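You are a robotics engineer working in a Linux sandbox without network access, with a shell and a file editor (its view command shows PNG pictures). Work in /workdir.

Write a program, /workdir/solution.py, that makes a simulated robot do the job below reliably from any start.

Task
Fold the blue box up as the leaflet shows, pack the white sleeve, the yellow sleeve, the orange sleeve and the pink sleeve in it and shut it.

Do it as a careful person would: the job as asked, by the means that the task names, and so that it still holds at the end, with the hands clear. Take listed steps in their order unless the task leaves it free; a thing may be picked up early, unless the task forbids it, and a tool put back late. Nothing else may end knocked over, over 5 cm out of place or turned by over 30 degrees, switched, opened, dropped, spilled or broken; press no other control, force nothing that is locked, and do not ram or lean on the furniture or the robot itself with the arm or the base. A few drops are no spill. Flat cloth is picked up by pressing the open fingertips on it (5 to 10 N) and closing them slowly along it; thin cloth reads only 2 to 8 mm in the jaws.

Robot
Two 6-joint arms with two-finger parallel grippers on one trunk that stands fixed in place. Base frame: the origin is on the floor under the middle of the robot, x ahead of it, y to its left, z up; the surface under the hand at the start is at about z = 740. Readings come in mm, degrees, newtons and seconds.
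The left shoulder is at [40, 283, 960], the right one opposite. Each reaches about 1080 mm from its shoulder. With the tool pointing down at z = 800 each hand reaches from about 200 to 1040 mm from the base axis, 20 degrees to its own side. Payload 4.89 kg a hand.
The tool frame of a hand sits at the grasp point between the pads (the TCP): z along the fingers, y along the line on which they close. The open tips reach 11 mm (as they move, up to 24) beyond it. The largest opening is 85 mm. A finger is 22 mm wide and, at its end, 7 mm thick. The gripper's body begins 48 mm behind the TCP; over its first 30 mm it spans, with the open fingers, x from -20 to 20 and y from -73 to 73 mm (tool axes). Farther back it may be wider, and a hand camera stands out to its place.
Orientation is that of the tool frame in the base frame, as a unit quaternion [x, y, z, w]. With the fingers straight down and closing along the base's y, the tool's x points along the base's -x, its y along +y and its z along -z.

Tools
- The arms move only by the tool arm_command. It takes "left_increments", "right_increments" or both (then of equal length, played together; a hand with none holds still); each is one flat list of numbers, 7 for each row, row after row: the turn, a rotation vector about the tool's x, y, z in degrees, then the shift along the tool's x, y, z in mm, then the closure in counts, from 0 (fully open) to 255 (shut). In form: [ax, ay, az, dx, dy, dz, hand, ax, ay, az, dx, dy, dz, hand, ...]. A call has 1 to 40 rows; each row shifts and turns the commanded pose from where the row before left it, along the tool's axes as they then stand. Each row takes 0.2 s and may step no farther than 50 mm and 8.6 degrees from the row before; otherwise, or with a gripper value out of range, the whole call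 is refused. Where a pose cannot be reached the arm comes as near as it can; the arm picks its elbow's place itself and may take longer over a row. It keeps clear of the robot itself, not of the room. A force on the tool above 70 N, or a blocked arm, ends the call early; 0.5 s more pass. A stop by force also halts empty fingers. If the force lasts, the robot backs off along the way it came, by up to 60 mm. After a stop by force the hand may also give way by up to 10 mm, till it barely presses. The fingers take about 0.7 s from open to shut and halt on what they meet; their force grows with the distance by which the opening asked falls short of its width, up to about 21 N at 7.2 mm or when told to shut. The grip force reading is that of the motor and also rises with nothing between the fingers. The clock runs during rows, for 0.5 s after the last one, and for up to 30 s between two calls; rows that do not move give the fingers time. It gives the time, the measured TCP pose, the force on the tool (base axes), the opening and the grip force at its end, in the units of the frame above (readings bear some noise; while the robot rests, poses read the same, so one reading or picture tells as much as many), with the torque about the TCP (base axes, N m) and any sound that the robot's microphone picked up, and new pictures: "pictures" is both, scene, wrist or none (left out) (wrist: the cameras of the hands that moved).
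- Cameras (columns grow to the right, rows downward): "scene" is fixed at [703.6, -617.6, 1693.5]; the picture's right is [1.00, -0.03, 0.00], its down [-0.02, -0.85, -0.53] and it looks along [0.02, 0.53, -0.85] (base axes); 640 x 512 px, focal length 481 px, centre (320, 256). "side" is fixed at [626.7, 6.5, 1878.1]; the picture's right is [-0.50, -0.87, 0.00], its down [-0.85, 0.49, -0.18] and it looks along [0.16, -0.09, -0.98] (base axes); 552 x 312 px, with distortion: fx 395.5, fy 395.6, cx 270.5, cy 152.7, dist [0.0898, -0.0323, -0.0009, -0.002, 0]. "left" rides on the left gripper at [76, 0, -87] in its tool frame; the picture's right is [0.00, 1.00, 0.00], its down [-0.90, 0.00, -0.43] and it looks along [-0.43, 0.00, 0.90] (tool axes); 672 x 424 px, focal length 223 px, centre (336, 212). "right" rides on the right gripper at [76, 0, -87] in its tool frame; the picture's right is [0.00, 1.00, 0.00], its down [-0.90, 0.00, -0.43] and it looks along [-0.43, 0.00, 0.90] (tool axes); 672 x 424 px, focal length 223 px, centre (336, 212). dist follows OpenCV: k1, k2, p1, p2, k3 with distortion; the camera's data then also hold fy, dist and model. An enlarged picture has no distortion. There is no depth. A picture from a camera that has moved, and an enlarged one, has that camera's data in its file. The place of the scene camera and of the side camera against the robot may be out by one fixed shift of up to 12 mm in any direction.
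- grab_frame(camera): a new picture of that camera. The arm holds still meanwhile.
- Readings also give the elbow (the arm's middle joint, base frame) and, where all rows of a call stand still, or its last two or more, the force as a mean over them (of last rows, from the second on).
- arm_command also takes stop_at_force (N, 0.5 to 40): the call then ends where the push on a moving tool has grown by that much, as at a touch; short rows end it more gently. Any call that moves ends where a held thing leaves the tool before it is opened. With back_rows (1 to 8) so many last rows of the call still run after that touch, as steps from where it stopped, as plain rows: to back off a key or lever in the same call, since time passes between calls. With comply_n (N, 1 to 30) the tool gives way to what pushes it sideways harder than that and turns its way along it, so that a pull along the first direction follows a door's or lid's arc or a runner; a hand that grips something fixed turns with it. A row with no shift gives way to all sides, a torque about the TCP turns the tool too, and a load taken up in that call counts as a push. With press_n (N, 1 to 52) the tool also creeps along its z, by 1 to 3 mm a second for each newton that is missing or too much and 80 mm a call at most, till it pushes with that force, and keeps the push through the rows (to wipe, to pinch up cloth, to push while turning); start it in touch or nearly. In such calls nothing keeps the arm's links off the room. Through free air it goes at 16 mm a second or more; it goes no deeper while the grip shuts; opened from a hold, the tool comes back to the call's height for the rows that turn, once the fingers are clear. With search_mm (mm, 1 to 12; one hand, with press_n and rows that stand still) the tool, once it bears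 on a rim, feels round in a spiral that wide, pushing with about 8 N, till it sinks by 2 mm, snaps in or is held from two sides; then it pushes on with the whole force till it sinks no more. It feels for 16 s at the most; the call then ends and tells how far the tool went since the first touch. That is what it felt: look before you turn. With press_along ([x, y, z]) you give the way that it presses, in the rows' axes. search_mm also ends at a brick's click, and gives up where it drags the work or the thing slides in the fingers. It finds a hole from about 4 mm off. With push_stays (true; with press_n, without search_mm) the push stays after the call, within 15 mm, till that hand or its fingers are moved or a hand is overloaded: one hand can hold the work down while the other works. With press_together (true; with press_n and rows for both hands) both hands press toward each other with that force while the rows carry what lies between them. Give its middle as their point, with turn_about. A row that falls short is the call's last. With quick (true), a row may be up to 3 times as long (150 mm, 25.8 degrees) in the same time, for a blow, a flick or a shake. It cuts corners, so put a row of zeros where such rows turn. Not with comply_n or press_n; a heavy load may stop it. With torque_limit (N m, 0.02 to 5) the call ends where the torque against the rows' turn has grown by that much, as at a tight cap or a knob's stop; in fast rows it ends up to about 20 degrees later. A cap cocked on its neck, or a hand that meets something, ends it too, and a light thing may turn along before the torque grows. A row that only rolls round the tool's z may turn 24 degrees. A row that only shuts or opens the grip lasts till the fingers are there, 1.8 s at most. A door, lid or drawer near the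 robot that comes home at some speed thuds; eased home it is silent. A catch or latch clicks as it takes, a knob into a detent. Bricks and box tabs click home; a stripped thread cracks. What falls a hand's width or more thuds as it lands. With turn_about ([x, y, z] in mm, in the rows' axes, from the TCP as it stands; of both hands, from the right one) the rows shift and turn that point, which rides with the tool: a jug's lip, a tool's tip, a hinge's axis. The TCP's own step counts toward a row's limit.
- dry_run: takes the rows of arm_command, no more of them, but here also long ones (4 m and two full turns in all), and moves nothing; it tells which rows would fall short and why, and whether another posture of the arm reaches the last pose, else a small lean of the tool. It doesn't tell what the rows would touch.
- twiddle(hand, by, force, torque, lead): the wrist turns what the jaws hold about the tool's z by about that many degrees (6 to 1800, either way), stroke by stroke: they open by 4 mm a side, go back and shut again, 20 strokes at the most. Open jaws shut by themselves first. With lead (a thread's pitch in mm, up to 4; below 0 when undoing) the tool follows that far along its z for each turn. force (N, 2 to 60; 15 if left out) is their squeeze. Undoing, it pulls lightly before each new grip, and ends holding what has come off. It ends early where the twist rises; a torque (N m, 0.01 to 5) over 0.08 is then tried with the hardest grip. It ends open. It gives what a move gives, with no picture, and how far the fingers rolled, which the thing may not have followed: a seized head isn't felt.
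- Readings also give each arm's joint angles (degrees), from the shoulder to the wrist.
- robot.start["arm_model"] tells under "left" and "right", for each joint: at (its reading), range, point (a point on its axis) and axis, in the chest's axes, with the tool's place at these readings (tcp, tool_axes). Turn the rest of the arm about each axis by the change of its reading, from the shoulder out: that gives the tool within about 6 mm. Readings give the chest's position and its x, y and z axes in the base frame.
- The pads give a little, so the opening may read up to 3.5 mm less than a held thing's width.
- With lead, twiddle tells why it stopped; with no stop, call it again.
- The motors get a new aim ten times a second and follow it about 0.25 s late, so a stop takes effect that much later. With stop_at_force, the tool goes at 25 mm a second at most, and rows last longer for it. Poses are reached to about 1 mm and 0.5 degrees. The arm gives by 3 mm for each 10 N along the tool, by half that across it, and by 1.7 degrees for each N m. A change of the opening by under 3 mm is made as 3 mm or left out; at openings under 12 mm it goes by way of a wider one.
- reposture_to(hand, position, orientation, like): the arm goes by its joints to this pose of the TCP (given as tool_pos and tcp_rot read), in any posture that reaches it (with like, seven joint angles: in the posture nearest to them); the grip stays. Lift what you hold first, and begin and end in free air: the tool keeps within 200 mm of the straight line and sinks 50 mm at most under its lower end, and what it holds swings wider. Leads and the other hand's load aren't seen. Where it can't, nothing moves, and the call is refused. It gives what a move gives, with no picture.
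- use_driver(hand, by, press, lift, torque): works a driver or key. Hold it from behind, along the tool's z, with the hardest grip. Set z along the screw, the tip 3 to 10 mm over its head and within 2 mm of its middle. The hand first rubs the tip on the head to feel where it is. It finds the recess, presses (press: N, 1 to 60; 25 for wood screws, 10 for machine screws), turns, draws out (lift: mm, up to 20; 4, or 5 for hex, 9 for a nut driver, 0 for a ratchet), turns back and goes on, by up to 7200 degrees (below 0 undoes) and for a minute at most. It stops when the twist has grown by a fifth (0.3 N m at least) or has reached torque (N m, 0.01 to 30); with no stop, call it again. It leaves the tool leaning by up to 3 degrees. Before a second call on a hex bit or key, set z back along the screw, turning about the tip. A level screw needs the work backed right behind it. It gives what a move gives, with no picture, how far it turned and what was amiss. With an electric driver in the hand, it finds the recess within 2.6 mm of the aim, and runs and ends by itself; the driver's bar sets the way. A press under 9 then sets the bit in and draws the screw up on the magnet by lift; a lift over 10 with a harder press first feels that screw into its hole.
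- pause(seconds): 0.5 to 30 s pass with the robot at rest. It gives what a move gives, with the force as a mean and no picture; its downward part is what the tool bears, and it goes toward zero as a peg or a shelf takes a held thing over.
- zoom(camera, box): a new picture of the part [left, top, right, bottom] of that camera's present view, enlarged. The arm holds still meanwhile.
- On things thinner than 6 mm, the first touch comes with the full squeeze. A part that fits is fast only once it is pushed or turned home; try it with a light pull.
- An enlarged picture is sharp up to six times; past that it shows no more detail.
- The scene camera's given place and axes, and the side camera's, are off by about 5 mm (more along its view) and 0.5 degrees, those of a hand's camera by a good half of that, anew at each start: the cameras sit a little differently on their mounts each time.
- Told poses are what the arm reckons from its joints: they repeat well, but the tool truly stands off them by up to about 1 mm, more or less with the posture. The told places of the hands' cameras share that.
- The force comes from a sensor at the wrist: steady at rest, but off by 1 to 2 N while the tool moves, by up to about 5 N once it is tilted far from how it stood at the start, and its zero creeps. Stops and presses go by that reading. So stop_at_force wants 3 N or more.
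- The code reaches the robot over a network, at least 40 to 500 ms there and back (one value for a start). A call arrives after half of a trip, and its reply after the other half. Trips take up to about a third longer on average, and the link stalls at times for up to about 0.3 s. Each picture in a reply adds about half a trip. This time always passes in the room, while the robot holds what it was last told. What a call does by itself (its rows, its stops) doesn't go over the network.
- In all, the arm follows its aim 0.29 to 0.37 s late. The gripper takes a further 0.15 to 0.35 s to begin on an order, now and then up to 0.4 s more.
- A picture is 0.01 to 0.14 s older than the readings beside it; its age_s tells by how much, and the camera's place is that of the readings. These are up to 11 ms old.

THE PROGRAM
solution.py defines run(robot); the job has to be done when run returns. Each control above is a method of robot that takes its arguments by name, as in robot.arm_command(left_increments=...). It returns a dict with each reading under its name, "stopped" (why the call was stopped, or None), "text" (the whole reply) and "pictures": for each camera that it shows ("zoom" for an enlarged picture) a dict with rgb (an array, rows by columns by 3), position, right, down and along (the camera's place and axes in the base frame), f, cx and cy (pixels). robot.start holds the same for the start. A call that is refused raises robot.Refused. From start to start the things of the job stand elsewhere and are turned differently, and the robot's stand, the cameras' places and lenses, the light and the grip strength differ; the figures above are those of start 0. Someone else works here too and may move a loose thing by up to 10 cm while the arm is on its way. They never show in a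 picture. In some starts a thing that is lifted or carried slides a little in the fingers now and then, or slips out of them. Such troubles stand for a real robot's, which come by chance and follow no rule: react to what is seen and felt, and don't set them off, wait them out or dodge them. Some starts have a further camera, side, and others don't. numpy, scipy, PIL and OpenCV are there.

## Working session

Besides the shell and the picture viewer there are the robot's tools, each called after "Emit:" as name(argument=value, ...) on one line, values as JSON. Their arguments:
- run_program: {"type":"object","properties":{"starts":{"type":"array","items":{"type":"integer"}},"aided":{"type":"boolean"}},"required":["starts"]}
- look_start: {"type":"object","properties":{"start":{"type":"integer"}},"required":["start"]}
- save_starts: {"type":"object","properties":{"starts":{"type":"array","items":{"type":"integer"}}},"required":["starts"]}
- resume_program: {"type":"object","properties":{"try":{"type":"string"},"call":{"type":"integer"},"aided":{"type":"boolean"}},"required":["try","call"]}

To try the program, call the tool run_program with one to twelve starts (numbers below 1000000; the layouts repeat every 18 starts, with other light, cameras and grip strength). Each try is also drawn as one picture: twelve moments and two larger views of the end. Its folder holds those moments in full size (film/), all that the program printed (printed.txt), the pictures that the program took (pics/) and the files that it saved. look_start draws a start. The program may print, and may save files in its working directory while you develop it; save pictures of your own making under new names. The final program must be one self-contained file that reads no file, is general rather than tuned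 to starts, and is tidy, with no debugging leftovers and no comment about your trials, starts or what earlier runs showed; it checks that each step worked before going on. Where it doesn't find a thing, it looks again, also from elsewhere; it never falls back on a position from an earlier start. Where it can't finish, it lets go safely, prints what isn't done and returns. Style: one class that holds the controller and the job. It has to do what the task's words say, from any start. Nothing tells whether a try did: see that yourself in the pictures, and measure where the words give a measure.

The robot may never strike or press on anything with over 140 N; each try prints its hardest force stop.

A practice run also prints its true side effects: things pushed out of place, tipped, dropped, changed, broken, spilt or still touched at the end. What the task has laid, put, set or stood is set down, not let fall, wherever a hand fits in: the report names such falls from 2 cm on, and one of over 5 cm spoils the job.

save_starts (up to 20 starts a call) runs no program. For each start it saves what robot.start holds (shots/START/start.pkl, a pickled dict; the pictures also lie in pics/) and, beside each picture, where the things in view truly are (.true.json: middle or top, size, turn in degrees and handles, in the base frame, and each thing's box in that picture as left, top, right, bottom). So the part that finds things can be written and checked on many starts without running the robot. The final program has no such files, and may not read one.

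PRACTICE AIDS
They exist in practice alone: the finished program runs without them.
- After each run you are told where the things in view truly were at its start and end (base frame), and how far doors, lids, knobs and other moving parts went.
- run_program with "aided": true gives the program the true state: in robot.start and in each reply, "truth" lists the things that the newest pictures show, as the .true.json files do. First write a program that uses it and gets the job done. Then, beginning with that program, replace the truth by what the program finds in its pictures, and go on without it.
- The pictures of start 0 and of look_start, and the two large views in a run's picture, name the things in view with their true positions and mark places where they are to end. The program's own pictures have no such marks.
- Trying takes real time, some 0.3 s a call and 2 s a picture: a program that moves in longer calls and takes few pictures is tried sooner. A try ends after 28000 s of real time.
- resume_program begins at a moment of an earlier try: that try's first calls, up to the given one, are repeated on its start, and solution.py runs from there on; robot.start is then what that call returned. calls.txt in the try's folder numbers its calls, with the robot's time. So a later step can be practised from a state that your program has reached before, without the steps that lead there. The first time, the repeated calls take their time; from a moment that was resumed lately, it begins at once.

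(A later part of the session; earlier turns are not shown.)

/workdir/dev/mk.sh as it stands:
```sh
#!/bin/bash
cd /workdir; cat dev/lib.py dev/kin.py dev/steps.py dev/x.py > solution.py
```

```bash
cd /workdir && cat src/b_vis.py; cat dev/aid.py; cat src/mk.sh
```

```text
# ------------------------------------------------------------------ pictures

def make_view(hand, picture, mount):
    """A hand camera's picture as log colours and blueness; both are NaN on the black grippers."""
    axes = Rotation.from_matrix(np.column_stack([picture[k] for k in ("right", "down", "along")]))
    rgb = cv2.GaussianBlur(np.asarray(picture["rgb"], np.float32), (0, 0), 0.6)
    value = rgb.max(axis=2)
    dark = (value < 0.27 * np.percentile(value, 75)).astype(np.uint8)
    dark = cv2.morphologyEx(dark, cv2.MORPH_OPEN, np.ones((7, 7), np.uint8))
    colour = np.log(rgb + 6)
    colour[cv2.dilate(dark, np.ones((7, 7), np.uint8)) > 0] = np.nan
    return SimpleNamespace(
        hand=hand, colour=colour, blueness=colour @ np.float32([-1, 0.5, 0.5]), card=None, table=None,
        pose=np.linalg.inv(BENCH) @ frame(axes.as_matrix(), picture["position"]) @ mount,
        f=picture["f"], centre=vec(picture["cx"], picture["cy"]) - 0.5)


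def project(view, points, pose=None):
    pose = view.pose if pose is None else pose
    local = (points - pose[:3, 3]) @ pose[:3, :3]
    return view.f * local[..., :2] / np.maximum(local[..., 2:], 1) + view.centre


def sample(image, pixels):
    """The image's values at these pixels, NaN beyond its border."""
    flat = np.clip(pixels, -9, 9999).reshape(-1, 2).astype(np.float32)
    grid = np.pad(flat, ((0, 512 - len(flat) % 512), (0, 0))).reshape(-1, 512, 2)
    values = cv2.remap(image, grid, None, cv2.INTER_LINEAR, borderValue=(np.nan,) * 4)
    return values.reshape(-1, *image.shape[2:])[:len(flat)].reshape(pixels.shape[:-1] + image.shape[2:])


def mean(values, axis=None, default=np.nan):
    """The mean of those values that are known."""
    count = np.isfinite(values).sum(axis)
    return np.where(count > 0, np.nansum(values, axis) / np.maximum(count, 1), default)


def lattice(*axes):
    return np.stack(np.meshgrid(*axes, indexing="ij"), axis=-1)


CELL = 4
MAP = lattice(np.arange(-760, 760, CELL), np.arange(340, 1100, CELL), [0.0])[:, :, 0]


def learn_colours(views):
    """The log colours of the table and of the card, which fill most of the bench's middle."""
    middle = MAP[(np.abs(MAP[..., 0]) < 450) & (np.abs(MAP[..., 1] - 730) < 190)]
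    colours = np.vstack([sample(view.colour, project(view, middle)) for view in views])
    colours = colours[np.isfinite(colours[:, 0])]
    blueness = colours @ (-1, 0.5, 0.5)
    card = blueness > np.mean(np.percentile(blueness, [10, 97]))
    return np.median(colours[~card], axis=0), np.median(colours[card], axis=0)


def mark_card(view, table, card):
    """Adds the map that is 1 on the card and -1 off it."""
    low, high = np.array([table, card]) @ (-1, 0.5, 0.5)
    view.table = table
    view.card = np.clip(((view.blueness - low) / (high - low) - 0.66) / 0.12, -1, 1).astype(np.float32)


def climb(score, pose, grids, axes=(0, 1, 5)):
    """The best pose near the given one, over ever finer grids of (range, step) for each axis.

    Axes 0 to 2 are shifts along the pose's own axes, 3 to 5 are turns about them.
    """
    for grid in grids:
        offsets = lattice(*[np.arange(-extent, extent + step / 2, step) for extent, step in grid])
        twists = np.zeros((offsets[..., 0].size, 6))
        twists[:, axes] = offsets.reshape(len(twists), -1)
        changes = np.tile(np.eye(4), (len(twists), 1, 1))
        changes[:, :3, :3], changes[:, :3, 3] = rotation(twists[:, 3:]), twists[:, :3]
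        poses = pose @ changes
        scores = np.concatenate([score(poses[i:i + 2000]) for i in range(0, len(poses), 2000)])
        pose = poses[np.argmax(scores)]
    return pose, scores.max()


def place(poses, points):
    """The points as they lie in each of many poses."""
    return np.einsum("nij,...j->n...i", poses[:, :3, :3], points) + poses[:, :3, 3].reshape(
        -1, *[1] * (points.ndim - 1), 3)


# ------------------------------------------------------------------ finding the box

def silhouette(view, box, panels):
    mask = np.zeros(view.card.shape, np.uint8)
    for name, pose in panels.items():
        pixels = np.clip(project(view, apply(box @ pose, outline(name))), -9999, 9999)
        cv2.fillPoly(mask, [np.round(pixels * 16).astype(np.int32)], 1, shift=4)
    return mask


def overlap(views, box, angles):
    """How well the box's silhouette covers the card in the pictures."""
    panels = fold(angles)
    return sum(np.nansum(view.card[silhouette(view, box, panels) > 0]) for view in views)


def search_box(views, box, angles, extent, turn):
    """The box's rough pose, within this distance and angle of the given one."""
    spots = lattice(np.arange(-234, 240, 26.0), np.arange(-130, 352, 26.0), [0.0]).reshape(-1, 3)
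    points = np.vstack([
        apply(pose, spots[[cv2.pointPolygonTest(np.float32(PANELS[name][3]), tuple(spot[:2]), False) > 0
                           for spot in spots]])
        for name, pose in fold(angles).items()])

    def score(poses):
        return sum(np.nansum(sample(view.card, project(view, place(poses, points))), axis=1) for view in views)

    return climb(score, box, [((extent, 30), (extent, 30), (turn, 10)),
                              ((30, 10), (30, 10), (12, 3)), ((9, 3), (9, 3), (3, 1))])[0]


def rim(name):
    """Points along a panel's outline, and the outward direction at each."""
    corners = outline(name)
    turning = np.sign(cv2.contourArea(np.float32(corners[:, :2]), oriented=True))
    points, normals = [], []
    for a, b in zip(corners, np.roll(corners, -1, axis=0)):
        count = int(np.linalg.norm(b - a) / 7)
        points += [a + (b - a) * (i + 0.5) / count for i in range(count)]
        normals += [turning * np.cross(unit(b - a), UP)] * count
    return np.array(points), np.array(normals)


RIMS = {name: rim(name) for name in PANELS}


def match_outline(view, box, angles, search):
    """Pairs the box's silhouette with the nearest borders of the card in a picture.

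    Gives, for each panel, its points, the pixels found and the directions of search; and how
    many points of the silhouette are in sight.
    """
    panels = fold(angles)
    mask = silhouette(view, box, panels).astype(np.float32)
    steps = np.arange(-search - 2, search + 2.1, 0.5)
    matches, in_sight = {}, 0
    for name, (points, normals) in RIMS.items():
        pose = box @ panels[name]
        points = points + UP * CARD / 2 * np.sign((view.pose[:3, 3] - pose[:3, 3]) @ pose[:3, 2])
        pixels = project(view, apply(pose, points))
        along = project(view, apply(pose, points + np.cross(normals, UP))) - pixels
        out = along[:, ::-1] * (1, -1) / (np.linalg.norm(along, axis=1, keepdims=True) + 1e-9)
        out *= np.sign(np.sum((project(view, apply(pose, points + normals)) - pixels) * out, axis=1))[:, None]
        free = (sample(mask, pixels + 3 * out) == 0) & (sample(mask, pixels + 5 * out) == 0)
        free &= np.isfinite(sample(view.card, pixels + 3 * out) + sample(view.card, pixels - 3 * out))
        if not free.any():
            continue
        points, pixels, out = points[free], pixels[free], out[free]
        lines = pixels[:, None] + steps[:, None] * out[:, None]
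        card, blueness = sample(view.card, lines), sample(view.blueness, lines)
        border = (card[:, :-8] > 0) & (card[:, 8:] < 0)
        drop = np.where(border, blueness[:, :-8] - blueness[:, 8:], 0)
        best = np.argmax(drop * (1 - 0.4 * np.abs(steps[4:-4]) / search), axis=1)
        rows, window = np.arange(len(best))[:, None], best[:, None] + np.arange(9)
        profile = blueness[rows, window]
        share = (profile - profile[:, -1:]) / np.maximum(profile[:, :1] - profile[:, -1:], 1e-3)
        offset = steps[best] + 0.5 * (np.clip(share, 0, 1).sum(axis=1) - 0.5)
        found = (drop.max(axis=1) > 0) & np.isfinite(offset)
        matches[name] = points[found], (pixels + offset[:, None] * out)[found], out[found]
        in_sight += len(points)
    return matches, in_sight


def fit_box(views, box, angles, leeway, calibrate=False):
    """Fits the box's pose, the angles named in leeway and, if asked, the cameras' mounts.

    Gives the pose, the angles, each camera's correction and the share of the outline that fits.
    """
    names = list(leeway)
    hands = sorted({view.hand for view in views}) if calibrate else []
    scale = vec(20, 20, 8, *leeway.values(), *[0.3, 0.3, 0.3, 3, 3, 3] * len(hands), 0.5)

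    def unpack(x):
        x = x * scale
        mounts = x[3 + len(names):-1].reshape(-1, 6)
        return (box @ planar(*x[:3]), {**angles, **{n: angles.get(n, 0) + d for n, d in zip(names, x[3:])}},
                {hand: frame(rotation(m[:3]), m[3:]) for hand, m in zip(hands, mounts)}, x[-1])

    def misfit(x):
        pose, bent, mounts, swell = unpack(x)
        panels = fold(bent)
        errors = [np.zeros(0)]
        for view, (matches, _) in zip(views, pairs):
            camera = view.pose @ mounts.get(view.hand, np.eye(4))
            errors += [np.sum((project(view, apply(pose @ panels[name], points), camera) - pixels) * out, axis=1)
                       + swell for name, (points, pixels, out) in matches.items()]
        return np.concatenate(errors)

    def residuals(x):
        errors = misfit(x) / (search / 4)
        return np.r_[0.25 * search * np.sign(errors) * np.sqrt(np.log1p(errors ** 2)), x]

    x = np.zeros(len(scale))
    for search in (12, 8, 5, 3):
        pose, bent, mounts, _ = unpack(x)
        pairs = [match_outline(SimpleNamespace(**{**vars(view), "pose": view.pose @ mounts.get(view.hand, np.eye(4))}),
                               pose, bent, search) for view in views]
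        x = least_squares(residuals, x, max_nfev=12, x_scale=1.0, diff_step=None).x
    share = np.sum(np.abs(misfit(x)) < 1.5) / max(40, sum(count for _, count in pairs))
    return (*unpack(x)[:3], share)


# ------------------------------------------------------------------ finding the table and the sleeves

CHROMA = np.float32([[1, 0], [-1, -1], [0, 1]])
TINTS = {"white": (-0.25, 0.35), "yellow": (-0.2, -0.5), "orange": (0.3, -0.4), "pink": (0.1, 0.65)}


def find_table(views):
    """The table's front edge (v) and its left and right edges (u)."""
    def edge(lines, across):
        drops = []
        for view in views:
            colour = sample(view.colour, project(view, lines))
            off = np.linalg.norm((colour - view.table) @ CHROMA, axis=-1)
            off[sample(view.card, project(view, lines)) > -1] = np.nan
            off[(lines[..., across] - view.pose[across, 3]) * (lines[-1, 0, across] - lines[0, 0, across]) < 0] = np.nan
            drops.append(np.minimum(off[6:], 0.5) - np.minimum(off[:-6], 0.5))
        drops = np.hstack(drops)
        drops = np.nansum(drops, axis=1) / (np.isfinite(drops).sum(axis=1) + 10)
        peak = np.argmax(drops)
        weights = np.maximum(drops - drops[peak] / 2, 0) * (np.abs(np.arange(len(drops)) - peak) < 8)
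        return weights @ lines[3:-3, 0, across] / weights.sum() if drops[peak] > 0.1 else lines[-1, 0, across]

    front = edge(lattice(np.arange(-480, 481, 8.0), np.arange(640, 320, -1.0), [0.0])[:, :, 0].swapaxes(0, 1), 1)
    return [front] + [
        edge(lattice(side * np.arange(400, 700, 1.0), front + np.arange(20, 450, 6.0), [0.0])[:, :, 0], 0)
        for side in HANDS]


def strangeness(view):
    """0 where a picture shows table or card, up to 1 where it shows something else."""
    change = view.colour - view.table
    tint = np.linalg.norm(change @ CHROMA, axis=-1)
    glare = change.mean(axis=-1)
    return (np.clip(np.maximum((tint - 0.08) / 0.14, (glare - 0.25) / 0.2), 0, 1) * (view.card < 0)
            + 0 * tint).astype(np.float32)


def sleeve_edges():
    """A sleeve's edges in stretches: their points, and the normals of the faces that meet there."""
    stretches, faces = [], []
    for axis, pieces in ((0, 4), (1, 1), (2, 1)):
        others = np.delete(np.eye(3), axis, axis=0)
        for signs in ((-1, -1), (-1, 1), (1, -1), (1, 1)):
            for share in np.linspace(-0.46, 0.46, 7 * pieces).reshape(pieces, 7):
                stretches.append((share[:, None] * np.eye(3)[axis] + signs @ others / 2) * SLEEVE)
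                faces.append(others * np.array(signs)[:, None])
    return np.array(stretches), np.array(faces)


EDGES, EDGE_FACES = sleeve_edges()


def edge_score(views, pose, width, top_only=False):
    """A score for poses near this one: how clearly the colour steps across the sleeve's edges."""
    plans = []
    for view in views:
        sight = apply(np.linalg.inv(pose), view.pose[:3, 3]) - EDGES[:, 3]
        facing = np.einsum("efi,ei->ef", EDGE_FACES, sight) / np.linalg.norm(sight, axis=1)[:, None]
        upper = EDGE_FACES[:, 1, 2] > 0
        keep = upper if top_only else facing.max(axis=1) > 0.12
        pixels = project(view, apply(pose, EDGES[keep]))
        along = pixels[:, -1] - pixels[:, 0]
        across = along[:, ::-1] * (1, -1) / (np.linalg.norm(along, axis=1, keepdims=True) + 1e-9)
        image = cv2.GaussianBlur(view.colour, (0, 0), width / 2)
        plans.append((view, image, EDGES[keep], across[:, None] * width))

    def score(poses):
        strengths = []
        for view, image, points, across in plans:
            pixels = project(view, place(poses, points))
            step = mean(sample(image, pixels + across) - sample(image, pixels - across), axis=2)
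            size = np.hypot(np.linalg.norm(step @ CHROMA, axis=-1), 0.4 * step.mean(axis=-1))
            strengths.append(size / (size + 0.25))
        strengths = np.hstack(strengths)
        return np.nansum(strengths, axis=1) / (np.isfinite(strengths).sum(axis=1) + 3)
    return score


def fit_sleeve(views, pose, extent=12, top_only=False):
    """A lying sleeve's exact pose and how clearly it shows."""
    pose, _ = climb(edge_score(views, pose, 3, top_only), pose, [((extent, 3), (extent, 3), (12, 3))])
    return climb(edge_score(views, pose, 1.3, top_only), pose,
                 [((3, 1), (3, 1), (3, 1)), ((0.8, 0.4), (0.8, 0.4), (0.8, 0.4))])


def tint_of(views, pose):
    """A sleeve's colour against the table's, from the faces in sight."""
    inside = apply(pose, lattice(np.linspace(-55, 55, 12), np.linspace(-17, 17, 5), [-17, 0, 17]).reshape(-1, 3))
    tints = np.vstack([(sample(view.colour, project(view, inside)) - view.table) @ CHROMA for view in views])
    return np.nanmedian(tints, axis=0) if np.isfinite(tints).any() else np.zeros(2)


def find_sleeves(views, region, most):
    """The poses and tints of the sleeves whose middles lie in a region of the map, best first."""
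    slices = np.array([sample(strange, project(view, MAP + UP * z))
                       for view in views for strange in [strangeness(view)] for z in (3, 41)])
    solid = np.float32(mean(slices, axis=0, default=0) ** 2)
    offsets = lattice(*[np.arange(-22, 23) * CELL] * 2, [0.0])[:, :, 0]
    yaws = np.arange(0, 180, 10)
    fits = []
    for yaw in yaws:
        beyond = (np.abs(apply(planar(0, 0, -yaw), offsets)) - SLEEVE / 2)[..., :2].max(axis=-1)
        inner, ring = beyond < 0, (beyond > 4) & (beyond < 18)
        fits.append(cv2.filter2D(solid, -1, inner / inner.sum() - ring / ring.sum()))
    fit, turn = np.max(fits, axis=0) * region, np.argmax(fits, axis=0)
    found = []
    for _ in range(most + 3):
        cell = np.unravel_index(np.argmax(fit), fit.shape)
        if fit[cell] < 0.2:
            break
        pose, clarity = fit_sleeve(views, planar(*MAP[cell][:2], yaws[turn[cell]], SLEEVE[2] / 2))
        if clarity > 0.3 and all(apart(pose, other)[0] > 40 for _, other in found):
            found.append((clarity + fit[cell], pose))
        fit[np.linalg.norm(MAP - MAP[cell], axis=-1) < 15] = 0
        fit[(np.abs(apply(np.linalg.inv(pose), MAP))[..., :2] < SLEEVE[:2] / 2 + 18).all(axis=-1)] = 0
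    return [(pose, tint_of(views, pose), q) for q, pose in sorted(found, key=lambda f: -f[0])[:most]]


def distance_map(polygons):
    """How far each cell of the map is from the nearest of these polygons."""
    free = np.ones(MAP.shape[:2], np.uint8)
    for polygon in polygons:
        cv2.fillPoly(free, [np.round(map_pixels(polygon)).astype(np.int32)], 0)
    return cv2.distanceTransform(free, cv2.DIST_L2, 5) * CELL


def map_pixels(points):
    return (points - MAP[0, 0])[..., 1::-1] / CELL


def room(distances, poses):
    """The least distance on that map from a sleeve in each of these poses."""
    footprint = lattice(np.linspace(-0.5, 0.5, 9), [-0.5, 0, 0.5], [0.0]).reshape(-1, 3) * SLEEVE
    return np.nan_to_num(sample(distances, map_pixels(place(poses, footprint)))).min(axis=1)




# ===================== development aid =====================
import pickle, glob, os, sys, time, traceback
np.set_printoptions(precision=1, suppress=True, linewidth=220)
NAMES={'front wall':'front','back wall':'back','lid':'lid','tuck flap':'flap'}
for g,n in HANDS.items():
    NAMES.update({n+' front ear':('front ear',g),n+' back ear':('back ear',g),n+' outer wall':('outer',g),n+' wall top':('top',g),n+' inner wall':('inner',g),n+' lid wing':('wing',g)})
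PIV={'front':(0,-78.3),'back':(0,78.3),('outer',-1):(-113.2,0),('outer',1):(113.2,0)}
def short(n): return n if isinstance(n,str) else {'front ear':'fe','back ear':'be'}.get(n[0],n[0][:3])+'LR'[n[1]>0]
def tpose(t,z=None):
    P=np.linalg.inv(BENCH)@planar(*t['centre'][:2],t['yaw'],t['centre'][2])
    if z is not None: P[2,3]=z
    return P
def true_box(T):
    if 'blue box' not in T: return None,{}
    b=T['blue box']; X=[(0,0)]; Y=[b['centre'][:2]]; ang={}
    for n,t in T.items():
        if 'now' in t and n[9:] in NAMES:
            k=NAMES[n[9:]]; ang[k]=t['now']
            if k in PIV: X.append(PIV[k]); Y.append(t['pivot'][:2])
    X=np.array(X,float); Y=np.array(Y,float); a=np.radians(b['yaw'])
    if len(X)>2:
        x=X-X.mean(0); y=Y-Y.mean(0); a2=np.arctan2((x[:,0]*y[:,1]-x[:,1]*y[:,0]).sum(),(x*y).sum())
        a+=np.clip((a2-a+np.pi)%(2*np.pi)-np.pi,-.0087,.0087)
    R=rotation((0,0,np.degrees(a))); return np.linalg.inv(BENCH)@frame(R,[*(Y-X@R[:2,:2].T).mean(0),740]),ang
def perr(P,T,m=360):
    D=np.linalg.inv(T)@P; return np.r_[D[:2,3],(yaw_of(D)+m/2)%m-m/2]
class Aided(BoxPacker):
    def __init__(s,robot):
        s.T={}; s.stage=0; s.k=0; s.rec=[]; s.log={}; s.lastS={}; super().__init__(robot)
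        if s.reply['time_s']>0:
            for f in sorted(glob.glob('/workdir/runs/*/state.pkl'))[::-1]:
                x=pickle.load(open(f,'rb')).get(s.key())
                if x: s.__dict__.update(x); print('state from',f,'stage',s.stage); break
            else: raise SystemExit('no state')
    def key(s): return (s.reply['time_s'],*np.round(s.reply['left_tool_pos']),*np.round(s.reply['right_tool_pos']))
    def say(s,*a): print(f"  [{s.reply['time_s']:.0f}]",*a)
    def read(s,r):
        super().read(r)
        for l in r['text'].split('\n'):
            if re.search(r'heard|reach|stopped|blocked',l) and not l.startswith(('left_','right_')): s.say('!',l[:170].replace('the force on the tool changed by as much as was asked; the commanded pose now lies','touch'))
    def picture(s,side):
        s.shot=s.robot.grab_frame(camera=HANDS[side]); return s.shot['pictures'][HANDS[side]]
    def shoot(s,side):
        a=s.aimed[side]; v=super().shoot(side); d=apart(a,s.aimed[side])
        c=apply(np.linalg.inv(s.pose[side]),(v.pose@np.linalg.inv(s.mount[side]))[:3,3])-(76,0,-87)
        if d[0]>0 or np.abs(c).max()>1.5: s.say('resync',np.array(d),c)
        T={t['name']:t for t in s.shot.get('truth') or []}
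        if s.reply['time_s']-getattr(s,'tT',-9)>1.5: s.T={}
        s.T.update(T); s.tT=s.reply['time_s']; p=s.shot['pictures'][HANDS[side]]
        v.raw=dict(side=side,pic={**{k:p[k] for k in p if k!='rgb'},'png':cv2.imencode('.png',np.asarray(p['rgb']))[1]},mount=s.mount[side].copy(),tool=s.pose[side].copy(),T=T)
        for n in SLOTS:
            if n+' sleeve' in T:
                c=np.array(T[n+' sleeve']['centre'])
                if n in s.lastS and np.linalg.norm(c-s.lastS[n])>12 and n!=getattr(s,'busy',None) and n not in s.packed: s.say('MOVED',n,s.lastS[n],c)
                s.lastS[n]=c
        return v
    def record(s,kind,views,**k):
        s.k+=1
        pickle.dump(dict(kind=kind,stage=s.stage,views=[v.raw for v in views],box=s.box,angles=dict(s.angles),colours=s.colours,sleeves=dict(s.sleeves),packed=dict(s.packed),table=s.table,T=dict(s.T),**k),open(f'rec_{s.stage:02d}_{s.k:03d}_{kind}.pkl','wb'))
    def sweep(s,st):
        V=super().sweep(st); s.T={}
        for v in V: s.T.update(v.raw['T'])
        s.record('sweep',V); return V
    def check_box(s,ok,names=()):
        B,ang=true_box(s.T)
        if B is None: s.say('box ok' if ok else 'box LOST',perr(s.box,WORLD),*[f'{short(n)} {s.angles[n]:.0f}' for n in names]); return ok
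        e=perr(s.box,B); da={n:s.angles.get(n,0)-a for n,a in ang.items()}
        bad=not ok or np.abs(e[:2]).max()>4 or abs(e[2])>1.8 or any(abs(da.get(n,0))>15 for n in names) or any(abs(da.get(n,0))>8 for n in('lid','back','front'))
        s.say('box' if ok else 'LOST',perr(B,WORLD).round(),'err',e,*[f'{short(n)} {ang[n]:.0f}{da[n]:+.0f}' if n in ang else f'{short(n)} ?{s.angles[n]:.0f}' for n in PANELS if n in names or abs(da.get(n,0))>5],'BAD' if bad else '')
        if bad and CONF.get('fix',1): s.box=B; s.angles.update(ang); return True
        return ok
    def locate(s,views,scans):
        s.record('locate',views,scans=scans); return s.check_box(super().locate(views,scans),scans)
    def survey(s):
        super().survey(); s.check_box(True); s.say('table',s.table.ravel(),'mounts',*[np.r_[rotvec(m[:3,:3]),m[:3,3]] for m in s.mount.values()])
    def name_sleeves(s,views):
        try: super().name_sleeves(views)
        except RuntimeError as e:
            s.say('NAMES FAIL',e)
            if not(s.T and CONF.get('fix',1)): raise
        out=[]
        for n in SLOTS:
            if n not in s.packed and n+' sleeve' in s.T:
                P=tpose(s.T[n+' sleeve']); e=perr(s.sleeves.get(n,WORLD),P,180); out+=[n[0],e]
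                if np.abs(e).max()>8:
                    out+=['BAD']
                    if CONF.get('fix',1): s.sleeves[n]=P
        s.say('sleeves',*out)
    def refind(s,n,views):
        s.record('refind',views,name=n); t=s.T.get(n+' sleeve'); d=super().refind(n,views)
        if t and np.isfinite(d):
            P=tpose(t); e=perr(s.sleeves[n],P,180); bad=np.abs(e).max()>5
            if bad or np.abs(e).max()>2.5 or d>8: s.say('refind',n,round(d),'err',e,'BAD' if bad else '')
            if bad and CONF.get('fix',1): s.sleeves[n]=P
        elif not np.isfinite(d): s.say('refind',n,'LOST')
        return d
    def pick(s,n,tips):
        s.busy=None; r=super().pick(n,tips); s.busy=n; return r
    def slide_in_grip(s,side,tips):
        keep=s.shoot; got=[]
        s.shoot=lambda g:got.append(keep(g)) or got[-1]
        try: r=super().slide_in_grip(side,tips)
        finally: del s.shoot
        s.record('grip',got,tips=tips,name=s.busy); t=s.T.get(s.busy+' sleeve')
        if t:
            c=apply(np.linalg.inv(s.pose[side]),tpose(t)[:3,3]); tr=np.array([c[0],c[2]-(reach(44)+tips-22)]); bad=np.abs(tr-r).max()>3.5
            if bad or np.abs(tr).max()>3: s.say('slide',np.array(r),'true',tr,t.get('tilt'),'BAD' if bad else '')
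            if bad and CONF.get('fix',1): return tr
        return r
    def check_packed(s,views):
        s.record('packed',views)
        try: super().check_packed(views)
        except RuntimeError as e:
            s.say('PACKED FAIL',e)
            if not(s.T and CONF.get('fix',1)): raise
        B,_=true_box(s.T)
        s.say('packed',*[x for n,P in s.packed.items() for x in (n[0],perr(P,planar(0,0,90))[[1,0,2]].round()*(-1,1,1),perr(np.linalg.inv(B)@tpose(s.T[n+' sleeve']),planar(0,0,90),180)[[1,0,2]].round()*(-1,1,1) if B is not None and n+' sleeve' in s.T else '')])
    def attempt(s,title,*a):
        s.log[s.key()]=pickle.loads(pickle.dumps({k:v for k,v in s.__dict__.items() if k not in('robot','reply','pose','log','rec','shot')})); pickle.dump(s.log,open('state.pkl','wb'))
        print(s.stage,title,s.reply['time_s']); return super().attempt(title,*a)
    def run(s):
        S=s.steps()
        for s.stage in range(s.stage,len(S)):
            if s.stage>CONF.get('last',99) or not s.attempt(*S[s.stage]): break
        else: print('DONE',s.reply['time_s'])
        s.stage+=s.stage==len(S)-1; s.log[s.key()]={k:v for k,v in s.__dict__.items() if k not in('robot','reply','pose','log','rec','shot')}; pickle.dump(s.log,open('state.pkl','wb'))
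def run(robot):
    try: Aided(robot).run()
    except Exception: print(''.join(traceback.format_exc().split('\n')[-12:])[-700:])
#!/bin/bash
cd /workdir; cat src/a_geo.py src/b_vis.py src/c_job.py > solution.py
[ -n "$1" ] && { echo "CONF=dict($2)"; cat dev/aid.py; } >> solution.py
python3 -m py_compile solution.py
```

```bash
cd /workdir; cat dev/steps.py | head -150; ls runs | tail -12
```

```text
def lean(du,dv,cam): return aim((-du,-dv,-1),cam)
def at(p,R,w=0): return frame(R,A(p)-R[:,2]*reach(w))
def span(a,b,d=7): return np.linspace(a,b,int(np.ceil(abs(b-a)/d))+1)
SG={'left':-1,'right':1}; OT={'left':'right','right':'left'}; K={'left':'L','right':'R'}
class Job(Dev):
    deep=234; edge=480
    def go(s,h,P,w=None,**k):
        P=P if isinstance(P,list) else [P]
        return s.move(**{h:[s.B@p for p in P],'g'+h[0]:None if w is None else [counts(x) for x in w] if isinstance(w,list) else counts(w)},**k)
    def here(s,h): return np.linalg.inv(s.B)@s.cmd[h]
    def off(s,T,d): T=T.copy(); T[:3,3]+=A(d); return T
    def fly(s,h,T,w=None,z=150,**k):
        c=s.here(h); a=s.off(c,(0,0,max(0,z-c[2,3]))); b=s.off(T,(0,0,max(0,z-T[2,3])))
        return s.go(h,[a,b,T],w,step=40,**k)
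    def away(s,h,z=200):
        g=SG[h]; s.fly(h,at((330*g,-60,z),lean(.3*g,0,(0,-1,0))),z=z)
    def hold(s,h,p,R,w,z=150,push=7):
        T=at((*p,1.5+11*abs(R[2,0])+7*abs(R[2,1])),R,w)
        s.fly(h,s.off(T,(0,0,6)),w,z=z); s.go(h,s.off(T,(0,0,-push)),step=4)
    def note(s,tag,h=None):
        s.box(); s.angles(tag+(' F'+str(s.B[:3,:3].T@s.last[h+'_contact_force']) if h else ''))
    def both(s,f,w=None,**k):
        P={h:f(SG[h]) for h in SG}; P={h:[s.B@p for p in (v if isinstance(v,list) else [v])] for h,v in P.items()}
        g=None if w is None else counts(w)
        return s.move(**P,gl=g,gr=g,**k)
    def drag(s,x,y,push=10):
        s.box(); B0=s.B.copy(); B1=frame(rot(UP,-90),(x,y,740)); yaw0=np.degrees(np.arctan2(B0[1,0],B0[0,0]))
        def P(g,f,z):
            B=frame(rot(UP,yaw0+f*(-90-yaw0)),B0[:3,3]+f*(B1[:3,3]-B0[:3,3]))
            return at((B@A(145*g,45,4.6+z,1))[:3],lean(0,-.3*g,(-1,0,0)))
        s.B=np.eye(4)
        if s.cmd['left'][2,3]>800 or s.cmd['right'][2,3]>800: s.both(lambda g:P(g,0,100),0,step=40)
        s.both(lambda g:P(g,0,6),0); s.both(lambda g:P(g,0,-push),step=4)
        s.both(lambda g:[P(g,f,-push) for f in np.linspace(0,1,7)[1:]],step=12); s.note('dragged','left')
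        s.B=np.eye(4); s.both(lambda g:P(g,1,12),step=10)
    def crease_back(s):
        s.box(); s.hold('left',(-60,115),lean(-.6,0,(-1,0,0)),0)
        R=lean(.0,-.47,(0,-1,0))
        def P(a,back=0):
            H=A(0,78.3,.75)
            Q=frame(rot((-1,0,0),a),H)@frame(np.eye(3),-H)
            return s.off(Q@poke('front',(70,-140.5),{'front':0},Q[:3,:3].T@R,20),(0,-back,0))
        s.fly('right',s.off(P(0),(0,-25,-6)),0)
        s.go('right',[s.off(P(0),(0,0,-6))]+[P(a) for a in span(0,55,3)]); s.note('base up','right')
        s.go('right',[P(a,max(0,36-a)*1.3) for a in span(55,14,3)]); s.note('base down','right')
        s.go('right',s.off(s.here('right'),(0,-20,0)))
        s.go('left',s.off(s.here('left'),(0,0,15)),step=3); s.note('released')
    def middle(s,h,v=5,z=110,du=45,dv=0):
        g=SG[h]; s.hold(h,(du*g,v),lean(0,dv,(0,-1,0)),50,z=z,push=10)
    def lift(s,h,z=110):
        c=s.here(h); s.go(h,[s.off(c,(0,0,14)),s.off(c,(0,0,z-c[2,3]))])
    def back_wall(s):
        s.middle('left',-25,dv=-.2); s.note('base held')
        P=lambda a:poke('lid',(157,215),{'back':a},lean(min(1.2,.55+a*.012),.25,(-1,0,0)),20+max(0,a-90)*.6)
        s.fly('right',s.off(P(10),(25,0,0)),z=120)
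        s.go('right',[P(a) for a in span(10,106,6)]); s.note('back 108','right')
        s.go('right',[P(a) for a in span(106,32,12)]); s.note('back')
        s.hold('left',(-212,20),lean(-.5,0,(-1,0,0)),85,z=60,push=10); s.note('side held')
        s.go('right',[P(a) for a in span(32,156,6)],wait=10); s.note('back 146','right')
        s.go('right',[P(a) for a in span(156,64,10)]+[s.off(P(64),(60,0,0))]); s.note('back')
    def front_wall(s):
        s.lift('left',60); s.go('left',at((-200,-10,70),lean(0,0,(0,-1,0)),50),50); s.middle('left',z=60); s.note('base held')
        R=lean(.3,-.47,(0,-1,0)); P=lambda a:poke('front',(85,-140.5),{'front':a},R,20-max(0,a-60)*.07)
        s.go('right',s.off(s.here('right'),(0,-250,0)))
        s.fly('right',s.off(P(0),(0,-30,-6)),z=90)
        s.go('right',[s.off(P(0),(0,0,-6))]+[P(a) for a in span(0,148)],wait=10); s.note('front 150','right')
        s.go('right',[P(a) for a in span(148,65,12)]); s.note('front')
    def ears(s,h,top=162):
        g=SG[h]; k=K[h]; w={'front':82,'back':76}
        R=lean(.3*g,-.1,(0,-1,0)); P=lambda a:poke('fear'+k,(165*g,-108),{**w,'fear'+k:a},R)
        s.fly(h,P(-14),0,z=105)
        s.go(h,[P(a) for a in span(-14,top,10)],wait=5); s.note('front ear',h)
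        s.go(h,[P(a) for a in span(top,70,15)]); s.note('front ear')
        def P(a):
            f=np.clip((a-30)/100,0,1)
            return poke('bear'+k,(168*g,108),{**w,'bear'+k:a},lean((.9-.6*f)*g,.2-.45*f,(0,-1,0)))
        s.go(h,[s.off(P(-14),(60*g,-110,0)),s.off(P(-14),(45*g,0,0)),P(-14)]); s.note('behind')
        s.go(h,[P(a) for a in span(-14,top,10)],wait=5); s.note('back ear',h)
        s.go(h,[P(a) for a in span(top,70,15)]); s.note('back ear')
    def swap(s,h):
        o=OT[h]; s.lift(o,160); s.go(o,at((260*SG[o],-20,140),lean(.2*SG[o],0,(0,-1,0))),0); s.middle(h,z=160); s.note('held')
    def side_up(s,h):
        g=SG[h]; k=K[h]; w=36; v0=(s.edge-19-(s.B@A(240*g,0,0,1))[0])/s.B[0,1]; print('v0',v0)
        def L(a):
            f=max(a,0)/50; R=lean(.84*g,0,(0,-1,0)); p=np.radians(a)
            e=A((113.2+127.3*np.cos(p))*g,v0*(1-np.clip(2*f-.8,0,1)),127.3*np.sin(p))
            return tag(at(e+R[:,2]*(15+26*f*f)+w/2*A(-.766*g,0,.643),R,w),{'outer'+k:max(a,0)})
        def P(a,f,w=1.5,out=0,side=0):
            ang={'all':1,'outer'+k:a,'top'+k:f}; T=fold(ang)['top'+k]
            return tag(at((T@A((176+out)*g,0,side,1))[:3],aim(-g*T[:3,0],(0,-1,0)),w),ang)
        s.fly(h,s.off(L(-3),(20*g,0,0)),w,z=60)
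        s.go(h,[L(a) for a in span(-3,50,5)]+[P(a,0,w,24,w/2-2) for a in span(50,90)[1:]]+[P(90,0,w,0,w/2-6)]); s.note('side 90',h)
        s.go(h,P(90,0),0,wait=4); s.note('pinched',h)
        s.go(h,[P(90-79*f,102*f) for f in np.linspace(0,1,13)],wait=4); s.note('creased',h); print(s.last[h+'_grip_width'])
        s.go(h,[P(11+31*f,102-52*f) for f in np.linspace(0,1,6)]); s.note('back',h)
        s.go(h,P(42,50,w),w,wait=2); s.go(h,P(42,50,w,80)); s.note('side')
    def claw(s,h,a,f,v=0,out=115.5):
        g=SG[h]; k=K[h]
        ang={'all':1,'outer'+k:a,'top'+k:min(f,90),'inner'+k:max(0,f-90)}; T=fold(ang)['inner'+k]
        c=(T@A(np.interp(f,[110,150],[220,s.deep])*g,0,-4.5,1))[[0,2]]*A(g,1)
        t=np.radians(np.interp(f,[80,100,140,180],[40,27,10,0]))
        w=np.clip((out+max(0,88-a)*.9-c[0])/np.cos(t)-3.5,0,56)
        m=c+(w/2+3.5)*A(np.cos(t),-np.sin(t))
        return tag(at((m[0]*g,v,m[1]),lean(np.tan(t)*g,0,(0,-1,0)),w),ang),w
    def stroke(s,h,X,d=7,**k):
        L=[s.claw(h,a+(b-a)*t,f+(e-f)*t) for (a,f),(b,e) in zip(X,X[1:]) for t in np.linspace(0,1,int(max(abs(b-a),abs(e-f))/d)+2)[1:]]
        B=s.B.copy(); r=s.go(h,[x[0] for x in L],[x[1] for x in L],**k); s.note(f'roll {X[-1]}',h); s.B=B; return r
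    def roll(s,h):
        g=SG[h]; R=lean(0,0,(0,-1,0))
        s.fly(h,*s.claw(h,30,40),z=140)
        s.stroke(h,[(30,40),(55,60),(74,68),(86,70)])
        r=s.stroke(h,[(86,70),(86,108)],2,stop_at_force=6); print(r['stopped'])
        s.stroke(h,[(87,100),(88,130),(89,150),(90,160)])
        s.go(h,s.claw(h,90,180)[0],0,wait=5); s.note('shut',h); print(s.last[h+'_grip_width'])
        s.go(h,s.claw(h,90,180)[0],30,wait=2)
        s.go(h,[at((111*g,0,80),R,30),at((111*g,0,80),R,0),at((111*g,0,72),R,0),at((111*g,0,68),R,0)],[30,0,0,0],step=15)
        s.go(h,at((111*g,0,57),R,0),step=3,wait=1); s.note('pressed',h)
        s.go(h,at((111*g,0,85),R,0))
    def shove(s,x):
        s.box(); R=lean(0,0,(0,-1,0)); B0=s.B.copy(); B1=frame(rot(UP,-90),(x,B0[1,3],740))
        s.both(lambda g:at((111*g,0,110),R,30),30,step=40); s.both(lambda g:at((111*g,0,35),R,0),step=15)
        s.both(lambda g:at((111*g,0,35),R,0),0,wait=3); print(s.last['left_grip_width'],s.last['right_grip_width'])
        s.B=B1; s.both(lambda g:at((111*g,0,35),R,0),step=15); s.note('shoved','left')
        s.both(lambda g:at((111*g,0,35),R,0),30,wait=2); s.both(lambda g:at((111*g,0,110),R,0)); s.both(lambda g:at((300*g,-30,130),R,0),step=40); s.note('free')
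    def pack(s,h,name,u):
        for k in range(2):
            s.look(name); t=s.truth[name+' sleeve']; Bi=np.linalg.inv(s.B); c=(Bi@A(*t['centre'],1))[:3]; a=np.radians(t['yaw'])
            d=Bi[:3,:3]@A(np.cos(a),np.sin(a),0); d*=-np.sign(d[1]); R=lean(0,0,d); T=at((*c[:2],27),R,44)
            s.fly(h,s.off(T,(0,0,60)),80,z=130 if k==0 else 0)
        s.go(h,T); s.go(h,T,37,wait=3); print(s.last[h+'_grip_width'],s.last[h+'_grip_force'])
        R=lean(0,0,(0,-1,0)); P=lambda v,z,u=u:at((u,v,z),R,44)
        s.carry=True; s.go(h,[s.off(T,(0,0,95)),P(-3,121,290*SG[h]),P(-3,121),P(-3,62)],step=30); s.go(h,[P(0,41),P(6,32),P(6,28)],step=8); s.carry=False; s.say('set',[h])
        s.go(h,P(6,28),48,wait=2); s.go(h,P(6,70),step=15)
        if name=='orange':
            Q=lambda u,z:at((u,6,z),R,0)
            s.go(h,Q(85,70),0,wait=2); s.go(h,Q(85,25),step=15); s.go(h,Q(40,25),step=6); s.say('pushed',[h]); s.go(h,[Q(48,25),Q(48,70)],step=15)
        s.go(h,[P(0,130),P(-3,130,290*SG[h])]); print([(n[0],np.round((Bi@A(*t['centre'],1))[:3]),t['yaw']) for n,t in s.truth.items() if 'sleeve' in n and 'centre' in t])
    def steady(s,h):
        R=lean(0,0,(0,-1,0)); T=at((111*SG[h],0,50),R,0); s.fly(h,T,26,z=110); s.go(h,T,0,wait=3)
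    def unsteady(s,h):
        s.go(h,s.here(h),26,wait=2); s.go(h,s.off(s.here(h),(0,0,60))); s.away(h,130)
    def wing(s,h,lid,top=118):
        g=SG[h]; k=K[h]
        def P(a,w=1.5,out=0):
            ang={'all':1,'back':90,'lid':lid,'wing'+k:a}; T=fold(ang)['wing'+k]; z=-T[:3,:3]@unit((.6*g,1,0))
            return tag(at((T@A(130*g,250,0,1))[:3]-out*z,aim(z,g*T[:3,0]),w),ang)
        s.fly(h,P(0,40,50),40,z=250); s.go(h,P(0)); s.go(h,P(0),0,wait=3); s.note('wing pinched',h); print(s.last[h+'_grip_width'])
        s.go(h,[P(a) for a in span(0,top)],wait=3); s.note('wing bent',h)
        s.go(h,[P(a) for a in span(top,62)]); s.go(h,P(62),25,wait=2); s.go(h,[P(62,25,50),P(30,25,110)]); s.note('wing')
    def flap(s,h,lid,top=80,side=.25):
030_start9
031_start9
032_start9
033_start9
034_start9
036_start0
036_start103
036_start5
037_start5
038_start103
038_start14
038_start3
```

```bash
cd /workdir && for s in 14 103 3; do echo == $s; cat runs/038_start$s/printed.txt | cut -c1-200; done
```

```text
== 14
0 find the blank and the sleeves 0.0
  [13] resync [1.3 0.2] [0.1 0.6 0.5]
  [13] sleeves w [0.  0.4 0. ] y [ 0.4 -0.6  0.4] o [-0.5  1.   0. ] p [-1.2  1.  -0.4]
  [13] box [ 99. 587.  27.] err [-1.  -0.3  0.3] 
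  [13] table [-499.   429.3  699.   949.3] mounts [ 0.1  0.3 -0.  -0.3 -0.7  1.2] [-0.1  0.1 -0.1 -0.7 -4.2  2.8]
1 set sleeves out of the way 12.8
2 bring the blank to the table's edge 40.9
  [46] box [ 99. 587.  27.] err [-0.6  0.3 -0. ] 
  [63] ! stopped in row 3 (left hand): the held thing left the tool; the commanded pose is now the measured one
  [69] box [ 14. 473.   1.] err [-0.9 -0.7 -0.1] 
3 start the back crease 69.2
  [109] box [ 16. 475.   2.] err [-1.1 -0.7 -0.1] back 17-1 
4 raise the back wall 108.9
  [122] ! stopped in row 4 (left hand): the held thing left the tool; the commanded pose is now the measured one
  [153] resync [1.2 0.2] [0.4 0.6 0.7]
  [153] box [ 15. 475.   2.] err [-0.9 -0.3 -0.1] back ?75 
5 raise the front wall 153.3
  [185] box [ 15. 477.   2.] err [-0.6 -0.3  0. ] front 79+1 
6 fold the right ears in 185.1
  [188] box [ 15. 477.   2.] err [-0.5 -0.2  0. ] 
  [215] box [ 15. 477.   2.] err [-0.8 -0.2 -0. ] feR 85+1 beR 84+2 
7 fold the left ears in 215.4
  [217] ! stopped in row 4 (left hand): the held thing left the tool; the commanded pose is now the measured one
  [235] resync [1.3 0.1] [0.4 0.6 0.3]
  [235] box [ 15. 477.   2.] err [-1.1 -0.3  0. ] 
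  [262] box [ 15. 477.   2.] err [-0.7 -0.6  0.1] feL 86+1 beL 86-0 
8 raise the left wall 262.5
  [266] box [ 15. 477.   2.] err [-0.6 -0.5  0.1] beR 84+6 
  [290] resync [1.3 0.2] [0.6 0.4 0.5]
  [290] box [ 15. 477.   2.] err [-0.8 -1.4  0.2] outL ?36 topL ?51 beR 84+8 
9 roll the left wall in 290.5
  [302] ! stopped in row 20 (left hand): touch on the row's line, as far along as the tool got
  [321] resync [1.8 0.3] [0.4 0.5 0.6]
  [321] box [ 11. 478.   2.] err [-0.7 -0.8 -0.6] outL 90+0 innL 106-16 beR 84+9 BAD
10 raise the right wall 320.7
  [339] resync [9.1 0.6] [-0.9 -0.6 -0.4]
  [339] box [ 11. 478.   2.] err [-0.9 -1.2  0.1] topL 73+17 
  [364] resync [1.  0.7] [-0.8 -0.3 -0.3]
  [364] box [ 11. 480.   3.] err [-0.5 -1.2  0.4] topL 68+22 innL 87+18 outR ?38 topR ?51 
11 roll the right wall in 363.8
  [379] ! stopped in row 10 (right hand): the held thing left the tool; the commanded pose is now the measured one
  [390] ! heard: click, click
  [395] box [ 12. 481.   3.] err [-1.5 -0.6  0.1] topL 72+18 innL 84+22 outR ?89 innR 90-0 
12 move the tray back from the edge 395.3
  [403] ! stopped in row 3 (right hand): touch on the row's line, as far along as the tool got
Could not move the tray back from the edge: the fingers met the tray's walls.
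  [419] ! stopped in row 3 (left hand): touch on the row's line, as far along as the tool got
Could not move the tray back from the edge: the fingers met the tray's walls.
  [434] ! stopped in row 3 (left hand): touch on the row's line, as far along as the tool got
Could not move the tray back from the edge: the fingers met the tray's walls.
== 103
0 find the blank and the sleeves 0.0
  [15] resync [0. 0.] [ 1.6  0.  -0.4]
  [15] sleeves w [-0.4 -0.3  0.4] y [-0.3 -0.3  0.4] o [-0.4  0.1  0. ] p [-0.2  0.4 -0.4]
  [15] box [ 51. 654.   0.] err [ 0.1 -0.4 -0.1] 
  [15] table [-699.   528.9  650.3 1048.9] mounts [ 0.1 -0.1  0.1 -0.7  0.9 -2.2] [-0.4  0.3 -0.2  1.8 -1.2 -1.6]
1 set sleeves out of the way 15.0
  [37] slide [0.  3.5] true [ 0.5 -0.2] 0 BAD
  [62] slide [0.3 3.1] true [-0.4 -0.8] 0 BAD
  [65] ! stopped in row 3 (left hand): touch on the row's line, as far along as the tool got
2 bring the blank to the table's edge 69.5
  [75] resync [1.6 0.4] [ 0.  -0.1  0.5]
  [75] box [ 51. 654.   0.] err [ 0.2 -0.3 -0.1] 
  [96] resync [1.3 0.4] [ 1.3  0.1 -0.8]
  [96] box [  6. 575.  -1.] err [ 0.3 -0.8  0.3] 
3 start the back crease 96.0
  [136] resync [1.4 0.3] [ 1.1 -0.2 -0.6]
  [136] box [  8. 577.   0.] err [ 0.6 -0.1 -0.1] back 16-3 
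4 raise the back wall 136.4
  [151] ! stopped in row 4 (left hand): the held thing left the tool; the commanded pose is now the measured one
  [184] resync [1.3 0.4] [ 1.  -0.1 -0.7]
  [184] box [  7. 577.   1.] err [0.2 0.1 0.1] back ?77 
5 raise the front wall 184.2
  [217] box [  7. 580.   1.] err [1.6 0.  0.1] front 79+1 
6 fold the right ears in 216.6
  [220] resync [1.3 0.2] [ 0.8 -0.2 -0.3]
  [220] box [  7. 580.   1.] err [ 1.9 -0.2  0.1] 
  [248] box [  8. 580.   1.] err [0.6 0.2 0.1] feR 85+1 beR 85+2 
7 fold the left ears in 248.5
  [251] ! stopped in row 4 (left hand): the held thing left the tool; the commanded pose is now the measured one
  [268] box [  7. 580.   1.] err [0.3 0.3 0.2] 
  [296] box [  7. 580.   1.] err [-0.3 -0.4  0.1] feL 87-1 beL 87-1 beR 85+5 
8 raise the left wall 296.3
  [300] box [  7. 580.   1.] err [-0.3  0.   0.2] beR 85+7 
  [326] box [  7. 581.   1.] err [-1.2 -0.6  0. ] outL ?35 topL ?51 beR 85+8 
9 roll the left wall in 326.0
  [337] ! stopped in row 15 (left hand): touch on the row's line, as far along as the tool got
  [343] ! stopped in row 6 (left hand): the held thing left the tool; the commanded pose is now the measured one
  [351] ! heard: click, click
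  [357] LOST [  5. 582.   2.] err [ 0.8 -1.7  0. ] outL 90+0 innL 91-1 beR 84+9 BAD
10 raise the right wall 357.4
  [377] resync [10.5  0.6] [ 1.  -0.2 -0.8]
  [377] box [  5. 582.   2.] err [ 0.5 -0.5  0.3] 
  [403] box [  5. 584.   2.] err [-0.4 -0.7  0.1] outR ?34 topR ?54 
11 roll the right wall in 402.6
  [415] ! stopped in row 20 (right hand): touch on the row's line, as far along as the tool got
  [430] ! stopped in row 5 (right hand): the held thing left the tool; the commanded pose is now the measured one
  [437] ! stopped in row 7 (right hand): the held thing left the tool; the commanded pose is now the measured one
  [441] resync [1.4 0.4] [ 0.7 -0.3 -0.6]
  [441] box [-52. 581.   7.] err [ 0.2  0.2 -0.8] feR 85+5 beR 85+6 outR 24+5 innR ?90 
Could not roll the right wall in: the crease ('outer', 1) stands at 29 degrees.
  [495] box [-52. 582.   6.] err [-0.7 -0.5 -0.2] outR ?29 innR ?90 
Could not roll the right wall in: the crease ('outer', 1) stands at 29 degrees.
  [518] ! stopped in row 7 (left hand): touch on the row's line, as far along as the tool got
Could not roll the right wall in: something is in the way of the fingers.
== 3
0 find the blank and the sleeves 0.0
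  [12] sleeves w [ 0.2 -0.4  0. ] y [0.2 0.3 0. ] o [ 0.4  0.1 -1. ] p [-0.3  0.3  0. ]
  [12] box [ 28. 682. -50.] err [-0.2  0.5  0.2] 
  [12] table [-550.3  480.1  649.8 1000.1] mounts [-0.1  0.1 -0.3 -1.7  2.3 -0.6] [-0.2 -0.2 -0.1  1.6 -0.6  4.4]
1 set sleeves out of the way 12.5
  [34] slide [-19.1   4.1] true [ 0.2 -0.4] 0 BAD
  [36] ! stopped in row 3 (right hand): touch on the row's line, as far along as the tool got
  [48] resync [1.5 0.5] [ 0.5 -0.1  0.4]
2 bring the blank to the table's edge 66.2
  [73] resync [1.4 0.5] [0.2 0.  0.4]
  [73] box [ 28. 682. -50.] err [0.4 0.5 0.2] 
  [97] box [ -3. 537.  -6.] err [ 0.4 -0.5  0.1] 
  [115] resync [0.8 0.6] [ 0.3 -0.1  0.7]
  [115] box [ -1. 523.  -1.] err [ 0.6 -0.9  0.1] 
3 start the back crease 114.8
  [153] resync [0.6 0.7] [ 0.9 -0.1 -0.5]
  [153] box [  1. 526.   1.] err [ 0.7  0.3 -0.2] back 16-2 
4 raise the back wall 152.9
  [167] ! stopped in row 4 (left hand): the held thing left the tool; the commanded pose is now the measured one
  [197] resync [1.4 0.1] [ 1.   0.1 -0.8]
  [197] box [  1. 525.   1.] err [ 0.3 -0.1 -0.1] back ?76 
5 raise the front wall 197.1
  [228] box [  1. 528.   1.] err [1.2 0.3 0.1] front 79+1 
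6 fold the right ears in 227.7
  [231] box [  1. 528.   1.] err [1.8 0.2 0.1] 
  [258] box [  1. 528.   1.] err [ 1.2  1.1 -0. ] feR 85+2 beR 84+3 
7 fold the left ears in 257.5
  [259] ! stopped in row 4 (left hand): the held thing left the tool; the commanded pose is now the measured one
  [276] box [  1. 527.   1.] err [-0.3 -0.3  0.1] 
  [303] box [  1. 528.   1.] err [0.2 0.5 0.4] feL 86+0 beL 86+1 beR 84+6 
8 raise the left wall 303.3
  [306] box [  1. 528.   1.] err [-0.1 -0.   0.4] beR 84+8 
  [331] box [  1. 528.   1.] err [-0.3  0.3  0.6] outL ?37 topL ?51 beR 84+9 
9 roll the left wall in 330.8
  [341] ! stopped in row 13 (left hand): touch on the row's line, as far along as the tool got
  [342] ! stopped in row 1 (right hand): the held thing left the tool; the commanded pose is now the measured one
  [345] ! stopped in row 11 (left hand): the held thing left the tool; the commanded pose is now the measured one
  [357] ! stopped in row 5 (left hand): the held thing left the tool; the commanded pose is now the measured one
  [366] box [  5. 530.   2.] err [-1.5 -0.9  0. ] back 78+7 lid 7-9 outL ?51 innL ?40 beR 82+10 BAD
Could not roll the left wall in: the crease ('outer', -1) stands at 51 degrees.
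  [399] ! stopped in row 20 (left hand): touch on the row's line, as far along as the tool got
  [401] ! stopped in row 9 (left hand): the force on the tool passed its limit at 86 N (the readings are from after the stop); the commanded pose is now the measured one
Could not roll the left wall in: a move was stopped: stopped in row 9 (left hand): the force on the tool passed its limit at 86 N (the readings are from after the stop); the commanded pose is now the 
  [432] ! stopped in row 13 (left hand): touch on the row's line, as far along as the tool got
  [446] ! stopped in row 4 (left hand): the held thing left the tool; the commanded pose is now the measured one
  [456] box [ -4. 532.   2.] err [-0.8 -0.7 -0.2] lid 7-5 outL ?51 innL ?19 
Could not roll the left wall in: the crease ('outer', -1) stands at 51 degrees.
```

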